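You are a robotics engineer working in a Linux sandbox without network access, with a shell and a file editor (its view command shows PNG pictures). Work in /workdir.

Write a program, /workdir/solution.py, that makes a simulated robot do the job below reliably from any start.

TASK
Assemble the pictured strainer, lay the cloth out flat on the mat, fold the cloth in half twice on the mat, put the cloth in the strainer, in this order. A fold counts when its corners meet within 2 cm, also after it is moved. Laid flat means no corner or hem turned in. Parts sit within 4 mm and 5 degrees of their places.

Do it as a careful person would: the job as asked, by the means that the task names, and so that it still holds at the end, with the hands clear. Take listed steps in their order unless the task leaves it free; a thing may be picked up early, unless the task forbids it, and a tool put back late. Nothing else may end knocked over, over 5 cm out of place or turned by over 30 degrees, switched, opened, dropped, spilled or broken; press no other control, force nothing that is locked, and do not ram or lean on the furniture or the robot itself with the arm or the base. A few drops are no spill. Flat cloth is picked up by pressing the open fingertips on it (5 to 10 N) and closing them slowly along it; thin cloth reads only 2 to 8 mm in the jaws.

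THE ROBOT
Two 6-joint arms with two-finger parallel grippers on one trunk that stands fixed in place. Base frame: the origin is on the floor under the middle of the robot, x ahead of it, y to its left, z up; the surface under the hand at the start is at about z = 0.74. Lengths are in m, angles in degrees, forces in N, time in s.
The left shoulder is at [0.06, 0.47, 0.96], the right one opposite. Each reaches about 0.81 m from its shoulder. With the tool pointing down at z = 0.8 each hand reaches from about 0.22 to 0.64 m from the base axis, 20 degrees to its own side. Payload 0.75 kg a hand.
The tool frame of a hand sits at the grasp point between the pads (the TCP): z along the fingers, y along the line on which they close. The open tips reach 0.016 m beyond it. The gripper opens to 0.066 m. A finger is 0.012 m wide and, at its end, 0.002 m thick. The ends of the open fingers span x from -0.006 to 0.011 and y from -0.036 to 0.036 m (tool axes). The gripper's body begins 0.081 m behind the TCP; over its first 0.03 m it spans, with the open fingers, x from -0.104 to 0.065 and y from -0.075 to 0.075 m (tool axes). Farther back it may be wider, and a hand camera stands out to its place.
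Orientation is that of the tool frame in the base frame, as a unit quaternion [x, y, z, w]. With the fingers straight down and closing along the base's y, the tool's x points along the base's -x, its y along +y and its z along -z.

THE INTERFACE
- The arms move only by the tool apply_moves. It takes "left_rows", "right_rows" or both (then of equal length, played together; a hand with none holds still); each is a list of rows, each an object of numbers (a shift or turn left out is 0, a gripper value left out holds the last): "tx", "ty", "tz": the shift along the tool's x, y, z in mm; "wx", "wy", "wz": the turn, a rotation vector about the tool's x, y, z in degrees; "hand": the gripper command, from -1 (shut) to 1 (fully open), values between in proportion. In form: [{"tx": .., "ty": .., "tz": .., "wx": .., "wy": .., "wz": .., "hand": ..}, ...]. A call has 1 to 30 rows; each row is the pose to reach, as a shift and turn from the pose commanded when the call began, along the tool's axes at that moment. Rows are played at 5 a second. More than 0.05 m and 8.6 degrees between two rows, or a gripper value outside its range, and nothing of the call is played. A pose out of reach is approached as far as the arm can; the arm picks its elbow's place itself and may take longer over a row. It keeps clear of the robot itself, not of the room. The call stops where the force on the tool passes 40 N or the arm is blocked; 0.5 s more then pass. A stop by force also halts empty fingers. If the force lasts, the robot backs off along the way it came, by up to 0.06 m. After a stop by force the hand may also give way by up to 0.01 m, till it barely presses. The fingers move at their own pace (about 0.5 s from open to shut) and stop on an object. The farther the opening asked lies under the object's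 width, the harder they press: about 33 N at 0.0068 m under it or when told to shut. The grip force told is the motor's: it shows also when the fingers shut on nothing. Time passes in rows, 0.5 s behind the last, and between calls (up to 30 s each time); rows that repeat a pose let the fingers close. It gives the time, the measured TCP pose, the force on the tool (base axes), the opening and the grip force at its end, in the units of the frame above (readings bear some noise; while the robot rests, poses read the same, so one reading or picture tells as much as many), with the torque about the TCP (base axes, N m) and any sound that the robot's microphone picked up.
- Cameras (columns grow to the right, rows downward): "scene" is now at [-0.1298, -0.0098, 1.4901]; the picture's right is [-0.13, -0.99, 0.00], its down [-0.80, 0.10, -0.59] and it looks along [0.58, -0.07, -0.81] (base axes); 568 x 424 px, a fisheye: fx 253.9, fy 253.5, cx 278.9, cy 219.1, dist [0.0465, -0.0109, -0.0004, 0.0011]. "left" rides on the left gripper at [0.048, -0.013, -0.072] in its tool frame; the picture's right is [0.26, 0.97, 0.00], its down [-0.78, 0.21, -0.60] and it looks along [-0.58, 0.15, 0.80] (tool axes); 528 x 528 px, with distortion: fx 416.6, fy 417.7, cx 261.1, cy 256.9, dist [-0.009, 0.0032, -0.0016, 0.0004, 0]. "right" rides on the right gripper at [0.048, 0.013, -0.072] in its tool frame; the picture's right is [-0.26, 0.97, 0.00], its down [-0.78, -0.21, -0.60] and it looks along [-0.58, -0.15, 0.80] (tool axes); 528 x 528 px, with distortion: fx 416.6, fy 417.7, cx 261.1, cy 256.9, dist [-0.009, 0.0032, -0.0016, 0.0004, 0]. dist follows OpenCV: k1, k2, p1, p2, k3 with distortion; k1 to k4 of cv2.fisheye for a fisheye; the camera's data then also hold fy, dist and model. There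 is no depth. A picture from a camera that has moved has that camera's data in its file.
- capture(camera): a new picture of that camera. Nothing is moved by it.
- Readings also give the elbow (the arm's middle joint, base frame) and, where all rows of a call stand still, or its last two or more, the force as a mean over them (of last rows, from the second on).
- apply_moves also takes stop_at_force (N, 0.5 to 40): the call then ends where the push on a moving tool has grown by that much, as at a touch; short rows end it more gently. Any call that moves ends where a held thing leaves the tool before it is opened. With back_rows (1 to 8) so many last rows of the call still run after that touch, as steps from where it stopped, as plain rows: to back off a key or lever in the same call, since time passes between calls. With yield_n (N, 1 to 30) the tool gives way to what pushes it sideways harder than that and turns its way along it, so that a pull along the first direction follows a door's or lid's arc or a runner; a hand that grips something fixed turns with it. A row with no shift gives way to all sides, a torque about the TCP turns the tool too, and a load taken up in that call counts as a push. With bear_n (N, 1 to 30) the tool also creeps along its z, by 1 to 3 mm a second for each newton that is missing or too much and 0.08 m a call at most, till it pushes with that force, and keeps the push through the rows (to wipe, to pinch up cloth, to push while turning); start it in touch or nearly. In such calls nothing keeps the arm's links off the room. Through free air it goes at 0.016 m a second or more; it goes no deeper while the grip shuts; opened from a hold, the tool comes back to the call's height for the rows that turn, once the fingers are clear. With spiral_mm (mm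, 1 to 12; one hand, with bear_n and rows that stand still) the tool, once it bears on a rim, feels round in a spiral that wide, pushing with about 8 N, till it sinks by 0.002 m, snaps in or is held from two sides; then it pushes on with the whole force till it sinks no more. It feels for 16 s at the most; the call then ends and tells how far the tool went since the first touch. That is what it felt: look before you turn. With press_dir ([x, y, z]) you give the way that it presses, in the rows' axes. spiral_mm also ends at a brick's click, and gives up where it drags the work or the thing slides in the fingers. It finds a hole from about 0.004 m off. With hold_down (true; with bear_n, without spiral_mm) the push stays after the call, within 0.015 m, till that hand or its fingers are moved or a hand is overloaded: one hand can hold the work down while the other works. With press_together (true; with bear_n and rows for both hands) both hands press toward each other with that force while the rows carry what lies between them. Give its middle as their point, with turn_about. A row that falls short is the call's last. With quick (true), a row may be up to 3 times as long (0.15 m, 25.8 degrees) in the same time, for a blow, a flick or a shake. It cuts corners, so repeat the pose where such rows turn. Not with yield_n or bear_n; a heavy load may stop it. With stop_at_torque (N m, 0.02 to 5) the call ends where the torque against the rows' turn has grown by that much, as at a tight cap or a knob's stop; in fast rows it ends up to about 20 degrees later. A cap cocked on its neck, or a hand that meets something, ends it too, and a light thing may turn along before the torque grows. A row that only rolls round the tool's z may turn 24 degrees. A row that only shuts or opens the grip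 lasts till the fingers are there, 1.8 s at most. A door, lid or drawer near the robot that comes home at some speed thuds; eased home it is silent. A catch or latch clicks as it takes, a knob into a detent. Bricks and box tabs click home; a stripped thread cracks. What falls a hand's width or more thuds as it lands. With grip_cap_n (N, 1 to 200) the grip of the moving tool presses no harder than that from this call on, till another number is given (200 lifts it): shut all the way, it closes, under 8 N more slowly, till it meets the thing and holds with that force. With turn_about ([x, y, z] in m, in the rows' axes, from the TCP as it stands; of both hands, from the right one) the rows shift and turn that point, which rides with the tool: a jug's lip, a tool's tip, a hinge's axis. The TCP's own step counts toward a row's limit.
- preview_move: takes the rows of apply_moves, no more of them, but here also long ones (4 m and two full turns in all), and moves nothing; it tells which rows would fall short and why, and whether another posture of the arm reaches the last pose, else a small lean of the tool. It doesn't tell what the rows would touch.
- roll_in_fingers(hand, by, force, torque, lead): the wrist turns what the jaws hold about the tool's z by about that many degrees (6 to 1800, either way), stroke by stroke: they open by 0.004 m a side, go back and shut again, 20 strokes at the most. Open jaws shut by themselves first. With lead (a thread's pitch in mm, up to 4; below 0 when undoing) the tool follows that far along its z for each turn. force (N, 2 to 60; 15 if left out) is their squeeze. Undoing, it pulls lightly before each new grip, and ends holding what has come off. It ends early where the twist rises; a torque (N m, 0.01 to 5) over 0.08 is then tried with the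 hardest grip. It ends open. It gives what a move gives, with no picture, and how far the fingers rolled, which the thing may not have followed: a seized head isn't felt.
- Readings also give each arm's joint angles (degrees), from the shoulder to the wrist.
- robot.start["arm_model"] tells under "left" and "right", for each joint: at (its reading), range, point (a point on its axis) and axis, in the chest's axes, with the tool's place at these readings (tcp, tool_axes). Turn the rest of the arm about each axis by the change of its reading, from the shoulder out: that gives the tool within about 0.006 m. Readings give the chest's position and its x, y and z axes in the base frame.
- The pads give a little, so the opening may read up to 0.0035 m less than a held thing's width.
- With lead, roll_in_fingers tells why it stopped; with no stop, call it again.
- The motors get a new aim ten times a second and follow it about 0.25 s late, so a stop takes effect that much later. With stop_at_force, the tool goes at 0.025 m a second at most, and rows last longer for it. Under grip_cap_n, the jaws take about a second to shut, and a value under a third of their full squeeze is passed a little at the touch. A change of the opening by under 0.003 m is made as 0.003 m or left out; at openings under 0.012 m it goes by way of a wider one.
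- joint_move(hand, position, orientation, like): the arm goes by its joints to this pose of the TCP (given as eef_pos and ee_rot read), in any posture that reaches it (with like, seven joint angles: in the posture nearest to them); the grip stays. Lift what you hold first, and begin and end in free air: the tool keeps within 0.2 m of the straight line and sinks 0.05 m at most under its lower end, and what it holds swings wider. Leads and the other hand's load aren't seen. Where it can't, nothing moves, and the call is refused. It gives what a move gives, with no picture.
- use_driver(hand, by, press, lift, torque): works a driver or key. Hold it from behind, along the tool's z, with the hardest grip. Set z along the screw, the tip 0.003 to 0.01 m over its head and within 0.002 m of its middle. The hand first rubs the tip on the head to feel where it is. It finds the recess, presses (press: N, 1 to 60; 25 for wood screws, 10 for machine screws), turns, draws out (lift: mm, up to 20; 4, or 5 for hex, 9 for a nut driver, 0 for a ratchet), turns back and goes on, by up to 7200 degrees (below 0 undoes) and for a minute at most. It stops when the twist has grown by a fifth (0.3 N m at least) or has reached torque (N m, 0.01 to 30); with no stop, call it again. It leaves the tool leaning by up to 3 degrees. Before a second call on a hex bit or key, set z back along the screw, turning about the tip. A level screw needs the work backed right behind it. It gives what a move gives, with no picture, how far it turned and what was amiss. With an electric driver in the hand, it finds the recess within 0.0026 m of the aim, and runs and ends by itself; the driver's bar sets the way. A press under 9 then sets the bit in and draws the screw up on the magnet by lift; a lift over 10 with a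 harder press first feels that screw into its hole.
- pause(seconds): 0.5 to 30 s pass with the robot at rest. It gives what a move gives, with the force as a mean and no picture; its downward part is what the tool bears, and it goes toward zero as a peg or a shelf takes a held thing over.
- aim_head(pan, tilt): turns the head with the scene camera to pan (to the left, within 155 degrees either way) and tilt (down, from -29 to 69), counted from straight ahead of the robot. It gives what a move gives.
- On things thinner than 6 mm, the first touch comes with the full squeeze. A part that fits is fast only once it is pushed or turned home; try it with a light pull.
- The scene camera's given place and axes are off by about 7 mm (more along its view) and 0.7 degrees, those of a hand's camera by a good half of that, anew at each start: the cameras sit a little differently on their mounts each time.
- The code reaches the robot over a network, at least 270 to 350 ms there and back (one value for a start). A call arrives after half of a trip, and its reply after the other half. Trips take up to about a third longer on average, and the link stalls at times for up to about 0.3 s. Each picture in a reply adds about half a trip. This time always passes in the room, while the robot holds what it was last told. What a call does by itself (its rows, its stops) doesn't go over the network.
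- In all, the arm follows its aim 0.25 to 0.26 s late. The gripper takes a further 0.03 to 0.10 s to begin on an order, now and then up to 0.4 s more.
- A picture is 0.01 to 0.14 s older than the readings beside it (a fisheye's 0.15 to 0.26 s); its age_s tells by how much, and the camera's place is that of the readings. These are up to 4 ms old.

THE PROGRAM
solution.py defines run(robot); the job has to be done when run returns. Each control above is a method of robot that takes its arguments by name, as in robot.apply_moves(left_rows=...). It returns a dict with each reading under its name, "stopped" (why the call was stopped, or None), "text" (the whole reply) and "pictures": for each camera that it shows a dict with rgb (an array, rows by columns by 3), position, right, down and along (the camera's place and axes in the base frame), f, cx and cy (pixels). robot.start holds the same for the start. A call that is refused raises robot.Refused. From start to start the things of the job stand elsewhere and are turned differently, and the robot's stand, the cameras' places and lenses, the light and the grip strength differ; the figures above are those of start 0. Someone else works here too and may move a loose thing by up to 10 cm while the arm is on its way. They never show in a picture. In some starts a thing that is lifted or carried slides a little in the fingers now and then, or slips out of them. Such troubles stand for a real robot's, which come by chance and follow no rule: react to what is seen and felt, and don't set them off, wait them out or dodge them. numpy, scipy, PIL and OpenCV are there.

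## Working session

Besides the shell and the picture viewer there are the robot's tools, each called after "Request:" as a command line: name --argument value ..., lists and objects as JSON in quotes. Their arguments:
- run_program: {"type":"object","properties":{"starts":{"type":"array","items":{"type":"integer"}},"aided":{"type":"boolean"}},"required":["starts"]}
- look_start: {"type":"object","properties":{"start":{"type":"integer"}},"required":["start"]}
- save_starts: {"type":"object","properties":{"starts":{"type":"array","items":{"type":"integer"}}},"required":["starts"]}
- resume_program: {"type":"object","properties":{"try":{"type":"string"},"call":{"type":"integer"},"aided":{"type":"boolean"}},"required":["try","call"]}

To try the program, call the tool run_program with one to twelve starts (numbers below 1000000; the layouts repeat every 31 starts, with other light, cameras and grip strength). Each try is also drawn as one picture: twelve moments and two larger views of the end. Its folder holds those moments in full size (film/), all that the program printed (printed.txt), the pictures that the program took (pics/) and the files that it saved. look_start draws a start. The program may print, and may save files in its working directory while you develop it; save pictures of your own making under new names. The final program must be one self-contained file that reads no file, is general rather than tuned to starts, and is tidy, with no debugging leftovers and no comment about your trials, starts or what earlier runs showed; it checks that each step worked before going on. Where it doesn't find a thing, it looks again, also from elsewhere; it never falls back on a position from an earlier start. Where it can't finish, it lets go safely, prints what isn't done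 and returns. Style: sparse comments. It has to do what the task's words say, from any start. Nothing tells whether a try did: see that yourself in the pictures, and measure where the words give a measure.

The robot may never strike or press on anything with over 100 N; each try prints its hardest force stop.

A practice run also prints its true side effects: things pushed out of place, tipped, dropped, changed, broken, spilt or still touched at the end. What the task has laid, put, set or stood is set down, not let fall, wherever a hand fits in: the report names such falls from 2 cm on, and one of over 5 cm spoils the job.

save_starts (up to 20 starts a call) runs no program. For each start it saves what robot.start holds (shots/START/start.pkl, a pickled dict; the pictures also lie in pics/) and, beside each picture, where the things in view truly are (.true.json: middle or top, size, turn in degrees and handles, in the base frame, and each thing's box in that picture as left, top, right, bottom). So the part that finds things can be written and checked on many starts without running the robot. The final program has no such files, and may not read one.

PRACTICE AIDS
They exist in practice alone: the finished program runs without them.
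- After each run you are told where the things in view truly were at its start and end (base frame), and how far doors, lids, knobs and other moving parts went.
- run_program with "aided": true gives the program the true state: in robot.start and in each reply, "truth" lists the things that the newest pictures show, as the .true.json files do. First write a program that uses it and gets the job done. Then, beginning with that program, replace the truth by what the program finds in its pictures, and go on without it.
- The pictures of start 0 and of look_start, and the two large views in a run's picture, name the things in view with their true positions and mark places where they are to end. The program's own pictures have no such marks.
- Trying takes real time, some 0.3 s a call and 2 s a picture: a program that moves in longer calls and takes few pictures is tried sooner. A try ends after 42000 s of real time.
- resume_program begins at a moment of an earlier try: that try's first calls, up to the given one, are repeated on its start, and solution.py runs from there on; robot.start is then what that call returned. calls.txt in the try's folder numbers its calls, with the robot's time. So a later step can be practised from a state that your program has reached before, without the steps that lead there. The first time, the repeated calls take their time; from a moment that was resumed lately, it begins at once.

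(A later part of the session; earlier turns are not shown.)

```bash
cd /workdir && cat src/50_assembly.py
```

```text
# ---------------------------------------------------------------- assembling

SQUARE_IN_HAND = np.r_[0.004, 0.008, 0.003, np.radians([4, 0.5, 2])]
IN_HAND = np.r_[0.004, 0.008, 0.003, np.radians([4, 12, 2])]
NEAR_SEAT = np.r_[0.004, 0.004, 0.004, np.radians([2, 6, 1.5])]
# A part that is held up is rubbed to and fro: x and y in mm, heading in degrees.
RUBS = [(4.5, 0, 0), (-5.5, 0, 0.8), (3, 5, 0), (6.5, 0, 0.8)]


def finger_points(opening):
    return np.array([[x * (0.006 + 0.15 * back), side * (opening / 2 + outer * (0.002 + 0.42 * back)), TIP - back]
                     for back in np.arange(0, 0.07, 0.004) for side in (1, -1) for x in (1, -1) for outer in (0, 1)])


def plan_grasp(arm, middle, looks, thickness, depth, rolls, obstacles, tilt=0):
    """The most upright reachable tool pose astride a bar that keeps the fingers off the obstacles, and its opening."""
    best = np.inf, None, None
    for look, roll, pitch in itertools.product(looks, rolls, range(-24, 25, 6)):
        cost = abs(roll) / 8 + abs(pitch) / 12
        R = turn(toward(look) * np.radians(tilt + roll)) @ tool_down(look, pitch)
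        T = pose(middle + R[:, 2] * (depth - TIP), R)
        if cost > best[0] or any(arm.reach(S, margin=4) is None for S in (T, shifted(T, UP * 0.07), backed(T, 0.09))):
            continue
        opening = thickness * (np.cos(np.radians(roll)) + abs(np.sin(np.radians(roll)))) + 0.012
        room = min([1] + [shape.distance(S, apply(T, finger_points(opening))) for shape, S in obstacles])
        cost += 700 * max(0, 0.004 - room) + abs(arm.reach(T)[5]) / 10
        if cost < best[0]:
            best = cost, T, opening
    if best[1] is None:
        raise Failed(f'a part lies out of the {arm.name} arm\'s reach')
    return best[1:]


def squared(held):
    """A held rail's pose once its sides lie flat against the pads."""
    across = held[:3, 0] * np.sign(held[1, 0])
    R = turn(unit(np.cross(across, [0, 1, 0])) * np.arccos(np.clip(across[1], -1, 1))) @ held[:3, :3]
    return pose(apply(held, [0, 0, 0.016]) * [1, 0, 1] - R[:, 2] * 0.016, R)


def offset(shape, A, B):
    return norm(apply(A, shape.points) - apply(B, shape.points)).max()


class Assembly:
    def __init__(self, rig, mat):
        self.rig, self.mat = rig, mat
        self.dish = None
        self.filled = []
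        self.loose = []
        self.notch_heading = None
        self.held = None
        self.taken_from = None
        self.sieve = None
        self.side_yaws = [-62, -92]

    def fixed(self):
        return [(DISH, self.dish)] + [(RAIL, self.dish @ seat) for seat in self.filled]

    def stand_by(self):
        self.rig.go({self.rig.left: pose([0.3, self.mat[1, 3] + 0.2, 1.0], tool_down(-65, 10))})

    def side_views(self, target):
        """The left hand's pictures from two sides of the dish. They renew its pose while no sieve hides its rim."""
        self.side_yaws.reverse()
        views = sum((self.rig.look_at(self.rig.left, target, yaw, 15, 0.37, 0) for yaw in self.side_yaws), [])
        dish, agree = fit([DISH_RIM], views, self.dish, ON_TABLE, (0.008, 0.004, 0.002), self.fixed()[1:])
        dbg('side dish', len(views), agree, mm(difference(dish, self.dish)))  # DBG
        if agree > 0.25 and len(self.filled) < 3:
            self.dish = dish
        return views

    def close_on(self, arm, part, grasp, opening, widths):
        """Go down to the grasp and shut; returns the part's pose in the hand, or comes back up without it."""
        rig = self.rig
        rig.move(arm, backed(grasp, 0.035), width=opening)
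        rig.settle([arm], 0.0012, 0.7, 3)
        if rig.move(arm, grasp, step=0.012) and (rig.settle([arm], 0.0015, 0.7, 2) or rig.arrived(arm, 0.005, 2)):
            dbg('at grasp', mm(difference(arm.tool(), grasp)), arm.width, opening)  # DBG
            rig.grip([arm], 0)
            dbg('gripped', arm.width, arm.grip_force, mm(difference(arm.tool(), grasp)))  # DBG
            if widths[0] < arm.width < widths[1]:
                rig.holding = [arm]
                if part[2, 3] < MAT_TOP + 0.005:
                    self.taken_from = part
                self.held = inverse(arm.tool()) @ part
                return self.held
            rig.grip([arm], opening)
        rig.move(arm, backed(grasp, 0.09))

    def let_go(self, arm, opening):
        self.rig.holding = []
        self.rig.grip([arm], opening)
        self.rig.move(arm, backed(arm.tool(arm.goal), 0.04), step=0.015)
        self.rig.rise(arm, 0.07, FULL_OPEN)

    def put_back(self, arm):
        """Stand a part that did not go in where it was taken from."""
        if arm.width > 0.003:
            place = self.taken_from @ inverse(self.held)
            if self.rig.move(arm, shifted(place, UP * max(0, arm.tool(arm.goal)[2, 3] - place[2, 3])), step=0.025):
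                self.rig.move(arm, place, step=0.008)

    def persist(self, step, *arguments):
        """Repeat a step until it works."""
        for _ in range(8):
            dbg_time()  # DBG
            try:
                if step(*arguments):
                    return True
            except (Failed, self.rig.robot.Refused):
                dbg('TROUBLE', traceback.format_exc())  # DBG
                self.loose, self.sieve = [], None
                for arm in self.rig.holding:
                    with contextlib.suppress(Failed):
                        self.put_back(arm)
                    self.let_go(arm, 0.03)
        return False

    def measure_held(self, shapes, held, target):
        """The held part's pose in the right hand, or None if it is not seen there."""
        views, tool = self.side_views(target), self.rig.right.tool()
        best, square = (0, None), shapes == [RAIL] and self.rig.right.width < 0.0165
        if square:
            held = squared(held)
        for slide, tilt in itertools.product((0, -0.02, 0.02), (0, -0.12, 0.12)):
            guess = tool @ pose([slide, 0, 0], turn([0, tilt, 0])) @ held
            part, agree = fit(shapes, views, guess, SQUARE_IN_HAND if square else IN_HAND, others=self.fixed())
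            best = max(best, (agree, part), key=lambda b: b[0])
            if agree > 0.6:
                break
        dbg('held', best[0], best[1] is not None and mm(difference(best[1], tool @ held)))  # DBG
        return inverse(tool) @ best[1] if best[0] > 0.3 else None

    def lower_into(self, shapes, held, seat, hover):
        """Bring the held part over its seat, line it up and ease it in, or else put it back. True if it went in."""
        rig, arm = self.rig, self.rig.right
        for _ in range(5):
            if not rig.move(arm, shifted(self.dish @ seat, UP * hover) @ inverse(held), step=0.03) or arm.width < 0.003:
                break
            measured = self.measure_held(shapes, held, (self.dish @ seat)[:3, 3] + UP * 0.03)
            if measured is None:
                continue
            change = offset(shapes[0], held, measured)
            held = self.held = measured
            if change < 0.015:
                if self.ease_in(held, self.dish @ seat):
                    return True
                rig.rise(arm, hover - (arm.tool(arm.goal) @ held)[2, 3] + (self.dish @ seat)[2, 3])
        dbg('GAVE UP', arm.width)  # DBG
        self.put_back(arm)
        return False

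    def ease_in(self, held, seat):
        """Straight down, kept in line by the readings until just above the notches, and then by feel. False if the part is held up."""
        rig, arm = self.rig, self.rig.right
        trim, rubs = np.zeros(6), iter(RUBS)

        def go(height, nudges=(0,), step=0.006):
            poses = (nudged(shifted(seat, UP * height), trim + nudge) @ inverse(held) for nudge in nudges)
            if not rig.move(arm, *poses, step=step) or arm.width < 0.003:
                raise Failed('the part was lost')
            dbg('eased', height, len(nudges), mm(difference(arm.tool() @ held, seat)))  # DBG
            return difference(arm.tool() @ held, seat)

        with contextlib.suppress(Failed):
            for aim in (0.023, 0.0195, 0.016, 0.013, 0.0105):
                error = go(aim) - np.r_[0, 0, aim, 0, 0, 0]
                if aim < 0.018 and error[2] > 0.003:
                    return False
                trim -= 0.8 * error if aim > 0.018 else np.where(np.abs(error) > [0.0002, 0.0004, 1, 1, 1, 0.002], 0.7 * error, 0)
            height = aim
            while height > 0.0014:
                aim = max(height - 0.005, -0.001)
                height = go(aim)[2]
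                if height > max(aim + 0.002, 0.0014):
                    rub = next(rubs, None)
                    if rub is None:
                        break
                    nudge = np.r_[rub[0] / 1000, rub[1] / 1000, 0, 0, 0, np.radians(rub[2])]
                    height = go(height - 0.003, (0, nudge, -nudge, 0), 0.0025)[2]
            return height < 0.002
        return False

    def inspect(self, shapes, seat):
        """Where the released part is seen (None if not near its seat), and whether it sits in the seat."""
        views = self.side_views((self.dish @ seat)[:3, 3] + UP * 0.02)
        for x, z in ((0, 0), (0, 0.008), (0.012, 0.008), (-0.012, 0.008)):
            part, agree = fit(shapes, views, shifted(self.dish @ seat, [x, 0, z]), NEAR_SEAT, others=self.fixed())
            if agree > 0.35:
                break
        dbg('inspect', agree, mm(difference(part, self.dish @ seat)), offset(shapes[0], part, self.dish @ seat))  # DBG
        return (part, offset(shapes[0], part, self.dish @ seat) < 0.0035) if agree > 0.35 else (None, False)

    # ------------------------------------------------------------ rails

    def survey(self):
        rig = self.rig
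        rig.park()
        self.dish, views = find_dish(rig, self.filled)
        for yaw, shift in ((-90, 0.0), (90, 0.05)):
            views += rig.look_at(rig.right, [0.65, self.dish[1, 3] + shift, TABLE], yaw, -15, 0.42, -0.2)
        self.loose = sorted(rails_on_table(views, self.dish, self.mat, 3 - len(self.filled), self.fixed()), key=lambda T: T[0, 3])
        if len(self.loose) + len(self.filled) < 3:
            rig.park(rig.right)
            views = views[:1] + self.side_views(self.dish[:3, 3] + UP * 0.05)
            fallen = rail_on_dish(views, self.dish, self.mat, self.fixed() + [(RAIL, T) for T in self.loose])
            self.loose[:0] = [] if fallen is None else [fallen]
        dbg('true rails', [(t['centre'], t['yaw']) for t in truth('bearer rail') or []])  # DBG

    def take_rail(self, rail):
        """Pick the rail up; returns its pose in the hand, or None."""
        rig, arm = self.rig, self.rig.right
        obstacles = self.fixed() + [(RAIL, T) for T in self.loose]

        def plan(rail):
            look = wrap(heading(rail[:, 0]), 180) - 90
            tilt = np.degrees(np.arctan2(np.cross(UP, rail[:3, 2]) @ toward(look), rail[2, 2]))
            return plan_grasp(arm, apply(rail, [0, 0, 0.016]), [look], 0.016, 0.0085, range(-44, 45, 4), obstacles, 0.6 * tilt)

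        rig.go({arm: backed(plan(rail)[0], 0.09)})
        spread, least = (ON_TABLE, 0.4) if rail[2, 3] < TABLE + 0.003 else (NEAR_SEAT, 0.1)
        seen, agree = fit([RAIL], [rig.look(arm)], rail, spread, (0.008, 0.004, 0.002), obstacles)
        dbg('rail again', agree, mm(difference(seen, rail)))  # DBG
        if agree < least:
            return None
        grasp, opening = plan(seen)
        dbg('grasp', grasp[:3, 3], grasp[:3, 2], opening)  # DBG
        held = self.close_on(arm, seen, grasp, opening, (0.011, 0.025))
        if held is None:
            return None
        if arm.width > 0.0165 and grasp[2, 2] > -0.9:
            # Caught by its edges at a slant: stand it where the hand can take it from above.
            nearer = shifted(grasp, [min(0, max(self.dish[0, 3] + 0.27 - seen[0, 3], -0.08)), 0, 0])
            rig.move(arm, shifted(grasp, UP * 0.008), shifted(nearer, UP * 0.008), nearer, step=0.01)
        elif rig.rise(arm, max(TABLE + 0.072 - seen[2, 3], 0.035)):
            return squared(held) if arm.width < 0.0165 else held

    def set_rail(self, seat):
        """One try at the seat. A rail that is left askew in it is the next to be taken."""
        if not self.loose:
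            self.survey()
        if not self.loose:
            return False
        self.stand_by()
        held = self.take_rail(self.loose.pop(0))
        went_in = held is not None and self.lower_into([RAIL], held, seat, 0.034)
        if self.rig.holding:
            self.let_go(self.rig.right, 0.03)
        rail, done = self.inspect([RAIL], seat) if went_in else (None, False)
        if done:
            self.filled.append(seat)
        else:
            self.loose = [] if rail is None else [rail] + self.loose
        return done

    # ------------------------------------------------------------ sieve

    def ground(self, p):
        return MAT_TOP if square_distance(self.mat, p) < MAT_HALF else TABLE

    def sight_sieve(self, arm, place, distance=0.36):
        for _ in range(2):
            views = self.rig.look_at(arm, at(place, 0.776), arm.bearing(place), -18, distance, -0.2)
            sieve = find_sieve(views, place, self.ground(place)) if views else None
            if sieve is None or norm(sieve[:2, 3] - place[:2]) < 0.06:
                break
            place = sieve[:3, 3]
        return sieve

    def notch_side(self, sieve):
        """The sieve's pose with the notched walls on its y axis."""
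        options, views = [sieve, sieve @ pose([0, 0, 0], spin(90))], []
        for yaw in (45, 80, 15):
            look = yaw + heading(sieve[:, 0])
            views += self.rig.look_at(self.rig.left, sieve[:3, 3] - toward(look) * 0.08, look, 12, 0.33, 0)
            contrasts = [notch_contrast(views, T) for T in options]
            dbg('notches', len(views), contrasts)  # DBG
            if abs(contrasts[0] - contrasts[1]) > 0.15:
                break
        return options[int(np.argmax(contrasts))]

    def take_sieve(self, arm, sieve, wall):
        """Grip the middle of a wall (its heading from the sieve's x); returns the sieve's pose in the hand, or None."""
        def plan(sieve):
            looks = heading(sieve[:, 0]) + wall + np.array([90, -90])
            return plan_grasp(arm, apply(sieve, toward(wall) * 0.1045 + UP * 0.026), looks, 0.012, 0.01, [0], [])

        self.rig.go({arm: backed(plan(sieve)[0], 0.1)})
        seen, agree = fit([SIEVE_RIM], [self.rig.look(arm)], sieve, ON_TABLE, (0.006, 0.003, 0.002))
        dbg('sieve again', agree, mm(difference(seen, sieve)))  # DBG
        return self.close_on(arm, seen, *plan(seen), (0.003, 0.011)) if agree > 0.4 else None

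    def fetch_sieve(self, place):
        """The left hand stands the sieve on the mat, where the right hand reaches it, with its notches along y."""
        rig, arm = self.rig, self.rig.left
        for shift in (0.33, 0.1, 0.5) if self.notch_heading is None else (0.05, 0.33, 0.5):
            sieve = self.sight_sieve(arm, self.mat[:3, 3] + [-0.06, shift, 0], 0.42)
            if sieve is not None:
                break
        else:
            return False
        if self.notch_heading is None:
            sieve = self.notch_side(sieve)
            rig.rise(arm, 0.06)
        elif abs(wrap(heading(sieve[:, 0]) - self.notch_heading, 180)) > 45:
            sieve = sieve @ pose([0, 0, 0], spin(90))
        if norm(apply(sieve, [0, 0.1, 0]) - arm.shoulder) > norm(apply(sieve, [0, -0.1, 0]) - arm.shoulder) or sieve[1, 1] < -0.8:
            sieve = sieve @ pose([0, 0, 0], spin(180))
        held = self.take_sieve(arm, sieve, 90)
        if held is None:
            return False
        start, high = arm.tool(arm.goal) @ held, MAT_TOP + 0.035
        clear = at([place[0, 3], self.mat[1, 3] + 0.03], high)
        turns = [pose(clear, spin(a)) for a in np.linspace(heading(start[:, 0]), heading(place[:, 0]), 5)]
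        route = [shifted(start, UP * 0.04)] + turns + [shifted(place, UP * 0.035)]
        carried = rig.move(arm, *(T @ inverse(held) for T in route), step=0.025)
        dbg('carried', carried, arm.width, mm(difference(arm.tool(), arm.tool(arm.goal))))  # DBG
        self.notch_heading = heading((arm.tool() @ held)[:, 0])
        if carried:
            rig.move(arm, place @ inverse(held), step=0.007, force=-2 * UP)
        self.let_go(arm, 0.026)
        return carried

    def set_sieve(self):
        """One try at the sieve. One that is left askew on the rails is taken from there at the next."""
        rig, arm = self.rig, self.rig.right
        middle, sieve, self.sieve = self.mat[:3, 3], self.sieve, None
        place = pose([middle[0] - 0.065, np.clip(0, middle[1] - 0.05, middle[1] + 0.05), MAT_TOP], self.dish[:3, :3])
        if sieve is None:
            rig.park()
            if self.fetch_sieve(place):
                rig.park(rig.left)
                sieve = self.sight_sieve(arm, place[:3, 3])
        else:
            self.stand_by()
        held = None if sieve is None else self.take_sieve(arm, sieve, 180)
        if held is None:
            return False
        if rig.rise(arm, TABLE + 0.095 - (arm.tool() @ held)[2, 3]):
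            self.lower_into([SIEVE, SIEVE_RIM], held, SIEVE_SEAT, 0.04)
        self.let_go(arm, 0.024)
        self.sieve, done = self.inspect([SIEVE, SIEVE_RIM], SIEVE_SEAT)
        return done


def assemble(rig, mat):
    """Returns the sieve's pose."""
    work = Assembly(rig, mat)
    if not all(work.persist(work.set_rail, seat) for seat in RAIL_SEATS):
        raise Failed('a rail could not be set into its notches')
    if not work.persist(work.set_sieve):
        raise Failed('the sieve could not be set on the rails')
    rig.park()
    return work.dish @ SIEVE_SEAT
```

```bash
cd /workdir && cat src/60_cloth_vision.py src/70_cloth.py
```

```text
# ---------------------------------------------------------------- seeing the cloth

SIDE = 0.27
TABLE_EDGE = 0.236
STRIPE = 0.035
Corner = collections.namedtuple('Corner', 'place inward angle doubt index')


def stripes(view):
    return ramp(view.red, 0.2, 0.5) * ramp(view.blue, -0.36, -0.26) * ~view.dark


def linen(view):
    """How much each pixel looks like the cloth. Paper is told from it by being a little bluer."""
    pale = ramp(view.blue, -0.34, -0.25) * ramp(view.red, -0.07, -0.01) * ramp(view.blue, 0.03, -0.02) * ~view.dark
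    plain = (pale > 0.9) & (view.red < 0.1)
    striped = plain & (blur(stripes(view), 3) > 0.02)
    if striped.sum() < 30:
        return pale
    paper = plain & (blur((view.blue - np.median(view.blue[striped]) - 0.036) * plain, 2.5) > 0)
    paper = cv2.morphologyEx(np.uint8(paper), cv2.MORPH_OPEN, disc(2))
    count, labels, stats, _ = cv2.connectedComponentsWithStats(paper)
    sheets = np.isin(labels, np.flatnonzero(stats[:, cv2.CC_STAT_AREA] > 500)) & (paper > 0)
    return pale * (1 - cv2.dilate(np.uint8(sheets), disc(3)))


def bright(view):
    """Which pixels are about as bright as the cloth: that tells it from the grey floor."""
    light, near = view.light + view.red, blur(stripes(view) * linen(view), 3) > 0.1
    return light > np.percentile(light[near], 60) - 0.5 if near.any() else ~view.dark


def cloth_places(view):
    """Where the scene camera shows bright, faintly striped patches on the table, the likeliest first."""
    plan = Plan([0.51, 0, TABLE + 0.015], 0.28, 0.67, 0.003)
    pale, red, light, seen = plan.map(view, linen(view), view.red, view.light)
    patch = cv2.morphologyEx(np.uint8((pale > 0.5) & (light > np.median(light[seen]) + 0.1)), cv2.MORPH_OPEN, disc(3))
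    count, labels, _, middles = cv2.connectedComponentsWithStats(patch)
    lines = ramp(red - cv2.morphologyEx(red, cv2.MORPH_OPEN, disc(3)), 0.03, 0.1) * cv2.erode(patch, disc(2))
    weights = np.bincount(labels.ravel(), lines.ravel(), count)
    return [plan.place(middles[i, ::-1]) for i in np.argsort(-weights)[:2] if weights[i] > 3]


def line_through(points):
    """A point on the line that fits the points, and its direction."""
    line = cv2.fitLine(np.float32(points[:, :2] * 1000), cv2.DIST_HUBER, 2, 0.01, 0.001).ravel().astype(float)
    return at(line[2:] / 1000, points[0, 2]), at(line[:2], 0)


def crossing(a, b):
    return a[0] + a[1] * np.linalg.lstsq(np.c_[a[1], -b[1]], b[0] - a[0], rcond=None)[0][0]


class Sight:
    """The cloth's footprint as the views show it."""

    def __init__(self, views, centre, half=0.3, step=0.001):
        self.views = views
        for view in views:
            hands = cv2.morphologyEx(np.uint8(view.dark), cv2.MORPH_OPEN, disc(6))
            view.hidden = view.hidden | (cv2.dilate(hands, disc(8)) > 0)
        self.plan = plan = Plan(centre + UP * 0.001, half, half, step)
        likeness = hull(plan, views, linen) * np.maximum(hull(plan, views, bright), plan.points[..., 0] > TABLE_EDGE + 0.008)
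        mask = (blur(likeness, 1) > 0.5).astype(np.uint8)
        mask = cv2.morphologyEx(cv2.morphologyEx(mask, cv2.MORPH_OPEN, disc(0.002 / step)), cv2.MORPH_CLOSE, disc(0.003 / step))
        self.maps = [plan.map(view, stripes(view), view.light) for view in views]
        self.red, seen = np.max([(red * seen, seen) for red, _, seen in self.maps], 0)
        count, labels = cv2.connectedComponents(mask)
        weights = np.bincount(labels.ravel(), self.red.ravel() * mask.ravel(), count)
        mask = np.uint8((labels == np.argmax(weights)) & (mask > 0))
        contours = cv2.findContours(mask, cv2.RETR_EXTERNAL, cv2.CHAIN_APPROX_NONE)[0]
        self.mask = cv2.drawContours(mask, contours, -1, 1, -1) > 0
        self.outline = plan.place(contours[0][:, 0, ::-1]) if contours else np.zeros((0, 3))
        self.points = plan.points[self.mask]
        self.area = self.mask.sum() * (step / SIDE) ** 2
        self.found = self.area > 0.06 and weights.max() * step ** 2 > 5e-5
        self.middle = (self.points.min(0) + self.points.max(0)) / 2 if self.found else centre
        self.seen = cv2.erode(np.uint8(seen), disc(3), borderValue=0)
        self.whole = self.found and plan.read(self.seen, self.outline).mean() > 0.995
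        dbg_sight(self)  # DBG

    def inward(self, p, radius=0.03):
        near = self.points[norm(self.points[:, :2] - p[:2]) < radius]
        return unit(at(near.mean(0) - p, 0))

    def gap(self, p):
        return norm(self.outline[:, :2] - p[:2]).min()

    def walk(self, start, steps):
        return self.outline[(start + np.asarray(steps)) % len(self.outline)]

    def shading(self, p):
        """How unevenly the cloth round p is lit: little where it lies flat."""
        near = (norm(self.plan.points[..., :2] - p[:2]) < 0.022) & (cv2.erode(np.uint8(self.mask), disc(1)) > 0)
        samples = [light[near & seen & (red < 0.05)] for red, light, seen in self.maps]
        return np.mean([sample.std() for sample in samples if len(sample) > 40] or [0.1])

    def unlike_corner(self, place, inward):
        """How poorly the stripes near place match those of the cloth's corners, which have one beside either hem."""
        along = np.arange(0.006, 0.034, 0.002)[:, None]
        misfits = []
        for u, v in itertools.permutations([spin(45) @ inward, spin(-45) @ inward]):
            stripe = max(self.plan.read(self.red, place + u * along + v * (gap + slope * (along - 0.006))).mean()
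                         - abs(gap - STRIPE) / 0.04 - 0.7 * abs(slope)
                         for gap in STRIPE + np.linspace(-0.01, 0.01, 11) for slope in np.linspace(-0.3, 0.3, 7))
            margin = self.plan.read(self.red, place + u * along + v * np.arange(0.003, 0.022, 0.002)[:, None, None]).mean()
            misfits.append(1.8 * (1 - max(stripe, 0)) + 15 * min(margin, 0.1))
        return min(misfits)

    def corners(self):
        """The convex corners of the outline, those most like a corner of flat cloth first."""
        out, reach = self.outline, 22
        back, ahead = unit(np.roll(out, reach, 0) - out), unit(np.roll(out, -reach, 0) - out)
        sharpness = np.where(self.plan.read(self.mask, out + unit(back + ahead) * 0.006) > 0.5, (back * ahead).sum(1), -1)
        found = []
        for i in np.flatnonzero((sharpness >= maximum_filter1d(sharpness, 2 * reach, mode='wrap')) & (sharpness > -0.7)):
            legs = [self.walk(i, way * np.arange(6, 34)) for way in (1, -1)]
            lines = [line_through(leg) for leg in legs]
            ways = [way * np.sign(way @ (leg[-1] - leg[0])) for (_, way), leg in zip(lines, legs)]
            angle, place = np.degrees(np.arccos(np.clip(ways[0] @ ways[1], -1, 1))), crossing(*lines)
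            blunt, inward = min(self.gap(place), 0.015), unit(ways[0] + ways[1])
            place = place if blunt < 0.005 else out[i]
            doubt = (max(angle - 90, 0) / 29 + blunt / 0.03 + min(self.shading(out[i]), 0.1) / 0.042 + self.unlike_corner(place, inward)
                     + 3 * (self.plan.read(self.seen, place[None])[0] < 0.5))
            found.append(Corner(place, inward, angle, doubt, i))
        return sorted(found, key=lambda corner: corner.doubt)

    def legs(self, corner):
        """The points up to which the outline runs straight from the corner, both ways."""
        for way in (1, -1):
            walk = self.walk(corner.index, way * np.arange(130))
            bows = [np.abs(np.cross(walk[:n] - corner.place, unit(walk[n] - corner.place))[:, 2]).max() for n in range(20, 130)]
            yield walk[19 + np.argmax(np.r_[bows, 1] > 0.005)]

    def off_hem(self, a, b):
        """How far the outline between two corners is from being a straight edge as long as the cloth's side."""
        count = wrap(b.index - a.index, len(self.outline))
        edge = self.walk(a.index, np.arange(abs(count) + 1, dtype=int) * int(np.sign(count)))
        bow = np.abs(np.cross(edge - a.place, unit(b.place - a.place))[:, 2]).max()
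        return abs(norm(b.place - a.place) - SIDE) + bow

    def pairs(self):
        """Pairs of corners that may be neighbouring corners of the cloth, with their doubts, the likeliest first."""
        found = [(a.doubt + b.doubt + min(self.off_hem(a, b) / 0.02, 2), a, b) for a, b in itertools.combinations(self.corners, 2)
                 if 0.14 < norm(a.place - b.place) < SIDE + 0.025]
        return sorted(found, key=lambda pair: pair[0])

    def quad(self):
        """The crossings of four straight lines along the outline: near left, near right, far right and far left."""
        box = np.array([at(p, self.plan.z) for p in cv2.boxPoints(cv2.minAreaRect(np.float32(self.outline[:, :2])))])
        for band in (0.03, 0.012, 0.008):
            lines = []
            for a, b in zip(box, np.roll(box, -1, 0)):
                along, across = ((self.outline - a) @ np.c_[unit(b - a), np.cross(unit(b - a), UP)]).T
                near = self.outline[(np.abs(across) < band) & (np.abs(along - norm(b - a) / 2) < 0.42 * norm(b - a))]
                lines.append(line_through(np.r_[near, [a, b]]))
            box = np.array([crossing(lines[i - 1], lines[i]) for i in range(4)])
        slant = wrap(heading(box[0] + box[1] - box[2] - box[3]), 90)
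        return np.array(sorted(box, key=lambda p: (heading(p - box.mean(0)) - slant - 90) % 360))

    def rectangle(self):
        """The quad's corners as the outline has them, its side lengths, and how far the outline strays from it."""
        quad = self.quad()
        ends = list(zip(quad, np.roll(quad, -1, 0)))
        marks = np.concatenate([np.linspace(a, b, 60) for a, b in ends])
        distances = norm(marks[:, None, :2] - self.outline[None, :, :2])
        stray = max(distances.min(0).max(), distances.min(1).max())
        places = [corner.place for corner in self.corners]
        corners = np.array([min(places + [p], key=lambda q: norm(q - p) or 0.012) for p in quad])
        return corners, np.array([norm(b - a) for a, b in ends]), stray


# ---------------------------------------------------------------- handling the cloth

PRESS = 6.0
EMPTY = 0.0007
FIRM = 0.0014
LEANS = np.array([np.zeros(3)] + [toward(way) * size for size in range(4, 62, 4) for way in range(0, 360, 30)])
# The open fingertips close along a heading and meet at the spot, while the hand slides that way by so much.
# Slack is how far the heading may be changed; another try is made so much farther along it.
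Pinch = collections.namedtuple('Pinch', 'spot closing opening slide slack creep press', defaults=(0, 0, 0, PRESS))
# Letting go: the hands' lean, how far they open, how far they then sweep on, and how far they rise while opening.
Release = collections.namedtuple('Release', 'lean opening sweep lift')
PLAIN, LOW, SWEEP = Release(0, 0.03, 0, 0), Release(0, 0.04, 0, -0.007), Release(30, 0.016, 0.028, 0.005)


def upright(T):
    """A tool's lean, as a rotation vector in degrees, and its orientation without it."""
    lean = unit(np.cross(T[:3, 2], UP)) * np.degrees(np.arccos(min(1, -T[2, 2])))
    return lean, turn(-np.radians(lean)) @ T[:3, :3]


def pairings(options):
    """Choices of one (cost, poses...) for each arm in which the arms keep apart: their costs and first poses, cheapest first."""
    for choice in sorted(itertools.product(*options.values()), key=lambda c: sum(option[0] for option in c)):
        poses = {arm: option[1] for arm, option in zip(options, choice)}
        if len(choice) == 1 or (all(hand_gap(A, B) > 0.011 for A, B in zip(choice[0][1:], choice[1][1:]))
                                and arm_gap({arm: arm.reach(T, margin=-3) for arm, T in poses.items()}) > 0.008):
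            yield sum(option[0] for option in choice), poses


def together(options):
    return next(pairings(options), (np.inf, None))


def part(routes, first, end=None):
    return {arm: route[first:end] for arm, route in routes.items()}


def stage(routes, index):
    return {arm: route[index] for arm, route in routes.items()}


def standing(point, R, opening):
    """The pose in which the lowest edge of the fingertips is as high as the point below their middle."""
    return pose(point + UP * (0.006 * abs(R[2, 0]) + opening / 2 * abs(R[2, 1])) - R[:, 2] * TIP, R)


class Handling:
    """Looking at, pinching, carrying and releasing cloth with one hand or both."""

    def __init__(self, rig, mat, sieve):
        self.rig, self.mat = rig, mat
        self.middle = mat[:3, 3]
        self.note_strainer(sieve)

    def note_strainer(self, sieve):
        dish = sieve @ inverse(SIEVE_SEAT)
        self.sieve = sieve
        self.obstacles = [(DISH, dish), (SIEVE, sieve)] + [(RAIL, dish @ seat) for seat in RAIL_SEATS]

    def ground(self, p):
        if square_distance(self.sieve, p) < 0.101:
            return self.sieve[2, 3] + MESH_HEIGHT
        return MAT_TOP if square_distance(self.mat, p) < MAT_HALF else TABLE

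    def crowding(self, T):
        """A cost for a hand close to the strainer, the table or what stands behind the mat; infinite if too close."""
        body = apply(T, HAND.points)
        low = body[body[:, 2] < 0.85]
        room = body[body[:, 0] > 0.22, 2].min(initial=1) - MAT_TOP + 0.005
        if len(low):
            room = min([room] + [shape.distance(S, low) for shape, S in self.obstacles])
        behind = body[body[:, 1] < self.middle[1] + 0.3] - self.middle
        beyond = (behind[:, 0] - MAT_HALF - 0.15 * behind[:, 2]).max(initial=0)
        return np.inf if room < 0.003 else 100 * (max(0, 0.012 - room) + beyond)

    # ------------------------------------------------------------ looking

    def viewpoints(self, arm, centre, radius, shares=(1, 0.6, 0.2)):
        """Costs and poses from which the hand camera sees a circle on the table, steeply and whole."""
        marks = centre + np.array([toward(way) * radius * size for way in range(0, 360, 30) for size in (0.6, 1)])
        found = []
        for share, lean, row in itertools.product(shares, range(-18, 31, 6), (-0.2, -0.1, 0)):
            T = arm.viewpoint(centre, tool_down(arm.bearing(centre) * share + 70 * min(share, 0), lean), 0.12 + 1.7 * radius, row)
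            if T[2, 3] > SAFE_HEIGHT + 0.05 and arm.reach(T, margin=4) is not None:
                own = apply(inverse(T @ arm.mount), marks)
                seen = View.sample(~arm.fingers, own[:, :2] / own[:, 2:] * arm.lens[0] + arm.lens[1])
                found.append((lean / 20 + 10 * (1 - seen.mean()) + self.crowding(T), T))
        return sorted(found, key=lambda option: option[0])[:20]

    def look(self, centre, radius=0.19):
        """Two pictures of the cloth's place: one from each free hand, or both from the hand that gets there."""
        centre = at(centre, self.ground(centre))
        options = {arm: self.viewpoints(arm, centre, radius) for arm in self.rig.arms if arm not in self.rig.holding}
        options = {arm: found for arm, found in options.items() if found}
        if len(options) == 2 and abs(centre[1]) < 0.2 and together(options)[1]:
            self.rig.go(together(options)[1])
            return Sight([self.rig.look(arm) for arm in options], centre)
        views = []
        for arm in sorted(options, key=lambda arm: options[arm][0][0] - arm.side * centre[1] * 10)[:1]:
            for found in (options[arm], [] if self.rig.holding else self.viewpoints(arm, centre, radius, (-arm.side, arm.side * 0.01 - 0.8))):
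                for _, T in found[:1]:
                    self.rig.go({arm: T})
                    views.append(self.rig.look(arm))
        if not views:
            raise Failed('no hand camera gets to see the cloth')
        return Sight(views, centre)

    def find(self, guess=None, radius=0.19):
        """A sight of the whole cloth."""
        def places():
            if guess is not None:
                yield guess
            self.rig.park()
            yield from cloth_places(self.rig.look())
            yield from (self.middle + [dx, dy, 0] for dx, dy in ((0.08, 0.33), (0, 0), (-0.05, -0.325), (0, 0.55)))

        for place in places():
            with contextlib.suppress(Failed):
                sight = self.look(place, radius)
                if sight.found and not sight.whole:
                    sight = self.look(sight.middle, 0.22)
                if sight.found:
                    return sight
        raise Failed('the cloth was not found')

    # ------------------------------------------------------------ planning

    def grips(self, arm, pinch, flip):
        """Costs and tool poses for the pinch, with the hand camera on one side of the closing line."""
        found = []
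        for swerve, lean in itertools.product(np.arange(-pinch.slack, pinch.slack + 1, 15), range(-44, 45, 4)):
            closing = pinch.closing + swerve
            end = standing(at(pinch.spot, self.ground(pinch.spot)), tool_down(closing + flip, lean), pinch.opening)
            T = shifted(end, -toward(pinch.closing) * pinch.slide)
            if all(arm.reach(S, margin=2) is not None for S in (T, backed(T, 0.05), end)):
                cost = abs(swerve) / 15 + abs(lean) / 20 + abs(wrap(closing + flip - arm.bearing(pinch.spot))) / 120 + self.crowding(T)
                found += [(cost, T, end)] * bool(cost < np.inf and self.crowding(end) < np.inf)
        return found

    def holds(self, arm, point, before, swing, lean):
        """Costs and poses with the fingertips at point that follow the pose before, turned by swing and leaned as wanted."""
        leaned, R = upright(before)
        roll = arm.reach(before, margin=-3)[5]
        twists = (0, 9, -9) if abs(roll) > 2.6 else (0,)
        costs = norm(LEANS - lean) / 10 + (norm(LEANS - leaned) / 12) ** 2
        for i, twist in itertools.product(np.argsort(costs), twists):
            S = turn(np.radians(LEANS[i])) @ spin(swing + twist) @ R
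            T = pose(point - S[:, 2] * TIP, S)
            joints = arm.reach(T, margin=2)
            if joints is not None and abs(joints[5] - roll) < 2.8 and self.crowding(T) < 2:
                yield costs[i] + abs(twist) / 10, T, nudged(before, difference(T, before) / 2)

    def plan(self, poses, routes, turns=None, lean=0):
        """Cost and routes of poses that take the fingertips through the points, turning them about the vertical by so many degrees."""
        begin = {arm: arm.reach(T, margin=-3) for arm, T in poses.items()}
        if any(q is None for q in begin.values()):
            return np.inf, None
        total, legs = 0, []
        for i in range(len(next(iter(routes.values())))):
            for count in (1, 20, 90):
                cost, leg = together({arm: list(itertools.islice(self.holds(
                    arm, np.array(routes[arm][i], float), T, np.diff(turns[arm], prepend=0)[i] if turns else 0, lean), count))
                    for arm, T in poses.items()})
                if leg:
                    break
            else:
                dbg('no leg', i, [routes[arm][i] for arm in routes]) if os.environ.get('LEGS') else None  # DBG
                return np.inf, None
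            total, poses, legs = total + cost, leg, legs + [leg]
        planned = {arm: [leg[arm] for leg in legs] for arm in poses}
        try:
            self.rig.lines(planned, 0.03, begin)
        except Failed:
            return np.inf, None
        return total / len(legs), planned

    def choose(self, pinches, routes=None, turns=None):
        """The cost and the poses of the best way to make the pinches and then follow the routes."""
        options = {(arm, flip): self.grips(arm, pinch, flip) for arm, pinch in pinches.items() for flip in (90, -90)}
        best = np.inf, None
        for flips in itertools.product((90, -90), repeat=len(pinches)):
            for cost, poses in itertools.islice(pairings({arm: options[arm, flip] for arm, flip in zip(pinches, flips)}), 0, 12, 4):
                if cost < best[0] and self.way_up(poses):
                    cost += self.plan(poses, routes, turns)[0] if routes else 0
                    best = min(best, (cost, poses), key=lambda b: b[0])
                    if cost < np.inf:
                        break
        return best

    # ------------------------------------------------------------ touching

    def way_up(self, poses, sweep=np.zeros(3)):
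        """Routes that take the hands from these poses, after a level sweep, up to a safe height."""
        routes = {}
        for arm, T in poses.items():
            p, back = tips(T) + sweep, at(-T[:3, 2], 0)
            routes[arm] = [p, p + back * 0.02 + UP * 0.035, at(p + back * 0.06, max(SAFE_HEIGHT, p[2] + 0.06))][0 if sweep.any() else 1:]
        return self.plan(poses, routes)[1]

    def come_down(self, poses, ends, openings):
        """Bring the hands from above, the way they would leave the poses, to the ends; a hand that has no part makes room."""
        rig, above = self.rig, self.way_up(poses)
        if not above:
            raise Failed('the hands do not get down to the cloth')
        if len(poses) + len(rig.holding) == 1:
            rig.park(rig.other(*poses))
        rig.go(stage(above, -1), openings)
        return rig.follow({arm: [above[arm][0], T] for arm, T in ends.items()}, 0.025)

    def pinch(self, pinches, poses, least=FIRM, tries=3, most=FULL_OPEN):
        """Come down on the cloth and pinch it; a hand that gets too little tries again, wider. True if every hand holds some.

        A hand that reads more than most has caught several layers: it tries again, narrower.
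        """
        rig, arms = self.rig, list(poses)
        self.come_down(poses, {arm: backed(T, 0.016) for arm, T in poses.items()}, {arm: pinches[arm].opening for arm in arms})
        rig.holding += arms
        for left in reversed(range(tries)):
            if rig.stopped or not self.gather(pinches, poses):
                return False
            if max(arm.width for arm in arms) > most:
                wider, most = -0.012, FULL_OPEN
            else:
                wider, arms = 0.012, [arm for arm in arms if arm.width < least]
            if not arms or not left:
                break
            pinches = {arm: pinches[arm]._replace(spot=pinches[arm].spot + toward(pinches[arm].closing) * pinches[arm].creep,
                                                  opening=min(pinches[arm].opening + wider, FULL_OPEN)) for arm in arms}
            poses = {arm: shifted(poses[arm], toward(pinches[arm].closing) * pinches[arm].creep) for arm in arms}
            rig.follow({arm: [shifted(arm.tool(arm.goal), UP * 0.004)] for arm in arms}, widths=dict.fromkeys(arms, 0.02))
            rig.follow({arm: [backed(T, 0.016)] for arm, T in poses.items()}, 0.008, widths={arm: pinches[arm].opening for arm in arms})
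        return self.has_cloth()

    def smooth(self, strokes, height):
        """Stroke outward over a corner with each shut hand, at that height, press it down and draw it on by the stroke's slide."""
        poses = self.choose(strokes)[1]
        if not poses:
            raise Failed('the hands do not reach the cloth\'s corners')
        begin = {arm: shifted(T, UP * height - toward(strokes[arm].closing) * 0.03) for arm, T in poses.items()}
        done = (self.come_down(begin, begin, 0.0) and self.rig.follow({arm: [shifted(T, UP * height)] for arm, T in poses.items()}, 0.008)
                and self.gather(strokes, poses))
        self.withdraw(list(poses))
        return done

    def drag(self, routes, opening):
        """Press the fingertips on the cloth at the first poses and draw it through the others, making up for the arms' lag."""
        rig, arms, begin = self.rig, list(routes), stage(routes, 0)
        done = self.come_down(begin, {arm: shifted(T, UP * 0.016) for arm, T in begin.items()}, opening)
        rig.settle(arms, 0.002, 1, 2)
        lead = dict.fromkeys(arms, np.zeros(3))
        for i in [*range(len(routes[arms[0]])), -1]:
            poses = stage(routes, i)
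            done = done and rig.follow({arm: [shifted(T, lead[arm])] for arm, T in poses.items()}, 0.008, forces=dict.fromkeys(arms, -4.5 * UP))
            lead = {arm: np.clip(lead[arm] + 0.5 * at(tips(T) - tips(arm.tool()), 0), -0.015, 0.015) for arm, T in poses.items()}
            dbg('drawn', i, [(mm(tips(arm.tool()) - tips(T)).tolist(), last_force(arm)) for arm, T in poses.items()]); dbg_layers('D', self)  # DBG
        rig.follow({arm: [shifted(arm.tool(), UP * z) for z in (0.002, 0.02)] for arm in arms}, 0.01)
        self.withdraw(arms)
        return done

    def draw(self, spots, middles, swings):
        """Draw the cloth with a shut hand on each spot, so that its middle passes through the points, turned by the swings."""
        pinches = {arm: Pinch(spot, heading(spot - middles[0]), 0, slack=90) for arm, spot in spots.items()}
        points = {arm: [at(p + spin(s) @ (spot - middles[0]), MAT_TOP + 0.008) for p, s in zip(middles[1:], swings[1:])] for arm, spot in spots.items()}
        turns = dict.fromkeys(spots, swings[1:])
        poses = self.choose(pinches, points, turns)[1]
        if not poses:
            raise Failed('the hands do not reach across the cloth')
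        routes = self.plan(poses, points, turns)[1]
        dbg('draw', [[int(norm(upright(T)[0])) for T in [poses[arm]] + route] for arm, route in routes.items()])  # DBG
        return self.drag({arm: [standing(at(tips(T), MAT_TOP + 0.002), T[:3, :3], 0.004) for T in [poses[arm]] + route] for arm, route in routes.items()}, 0.0)

    def gather(self, pinches, poses):
        """Press the open fingertips down and close them slowly."""
        rig, arms = self.rig, list(poses)
        rig.settle(arms, 0.002, 1, 2)
        if not rig.follow({arm: [shifted(T, -UP * 0.001)] for arm, T in poses.items()}, 0.006):
            return False
        rig.play({arm: [arm.goal] * 2 for arm in arms}, None, {arm: np.outer([0.5, 1], -pinches[arm].press * UP) for arm in arms})
        dbg('pressed', [(arm.name, mm(difference(arm.tool(), T)), last_force(arm), np.round(T[:3, 0], 1), int(norm(upright(T)[0]))) for arm, T in poses.items()])  # DBG
        shares = np.linspace(0, 1, 6)[1:]
        slides = {arm: toward(pinches[arm].closing) * pinches[arm].slide for arm in arms}
        routes = {arm: [shifted(T, slides[arm] * s) for s in shares] for arm, T in poses.items()}
        done = rig.play(rig.lines(routes, 0.05), {arm: pinches[arm].opening * (1 - shares) for arm in arms},
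                        {arm: 50 * slides[arm] - pinches[arm].press * UP for arm in arms})
        dbg('pinched', [(arm.name, arm.width, mm(difference(arm.tool(), routes[arm][-1]))[:3]) for arm in arms], [round(pinches[arm].opening * 1000) for arm in arms])  # DBG
        return done

    def has_cloth(self):
        return not self.rig.stopped and all(arm.width > EMPTY for arm in self.rig.holding)

    def held_at(self):
        return {arm: tips(arm.tool(arm.goal)) for arm in self.rig.holding}

    def carry(self, routes, turns=None, step=0.025, lean=0):
        """Take the fingertips through the routes. True if the cloth is still held at the end."""
        planned = self.plan({arm: arm.tool(arm.goal) for arm in routes}, routes, turns, lean)[1]
        if not planned:
            raise Failed('the hands do not reach the cloth\'s place')
        self.rig.follow(planned, step)
        return self.has_cloth()

    def release(self, style=PLAIN, way=np.zeros(3)):
        """Open while the hands move along way, which unrolls the pinched hem, and rise."""
        rig = self.rig
        poses, rig.holding = {arm: arm.tool(arm.goal) for arm in rig.holding}, []
        way = way * (style.sweep > 0)
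        ends = self.plan(poses, {arm: [tips(T) + way * style.opening / 2 + UP * style.lift] for arm, T in poses.items()})[1]
        paths = rig.lines({arm: [nudged(T, difference(ends[arm][0] if ends else T, T) * s) for s in (1 / 3, 2 / 3, 1)] for arm, T in poses.items()}, 0.05)
        rig.play(paths, {arm: np.linspace(0, style.opening, len(path) + 1)[1:] for arm, path in paths.items()})
        self.withdraw(list(poses), way * style.sweep)

    def withdraw(self, arms, sweep=np.zeros(3)):
        poses = {arm: arm.tool(arm.goal) for arm in arms}
        straight = {arm: [shifted(T, UP * 0.1)] for arm, T in poses.items()}
        self.rig.follow(self.way_up(poses, sweep) or self.way_up(poses) or straight, 0.018)

    def put_down(self):
        """Lower whatever the hands still hold, and let go."""
        points = self.held_at()
        with contextlib.suppress(Failed):
            if max(p[2] for p in points.values()) > MAT_TOP + 0.03:
                low = {arm: np.clip(at(p, 0), self.middle + [-0.12, -0.12, 0.02], self.middle + [0.1, 0.35, 0.02]) for arm, p in points.items()}
                self.carry({arm: [at(low[arm], p[2]), low[arm]] for arm, p in points.items()})
        self.release()

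    def attempt(self, step, *arguments):
        """Run a step; what it leaves in the hands is put down. True if it came to its end."""
        done = False
        dbg_time(); dbg('STEP', step.__name__)  # DBG
        with contextlib.suppress(Failed, self.rig.robot.Refused):
            step = dbg_trouble(step)  # DBG
            done = step(*arguments)
        if self.rig.holding:
            self.put_down()
        dbg('DONE', step.__name__, done, dbg_widths(self))  # DBG
        return done
```

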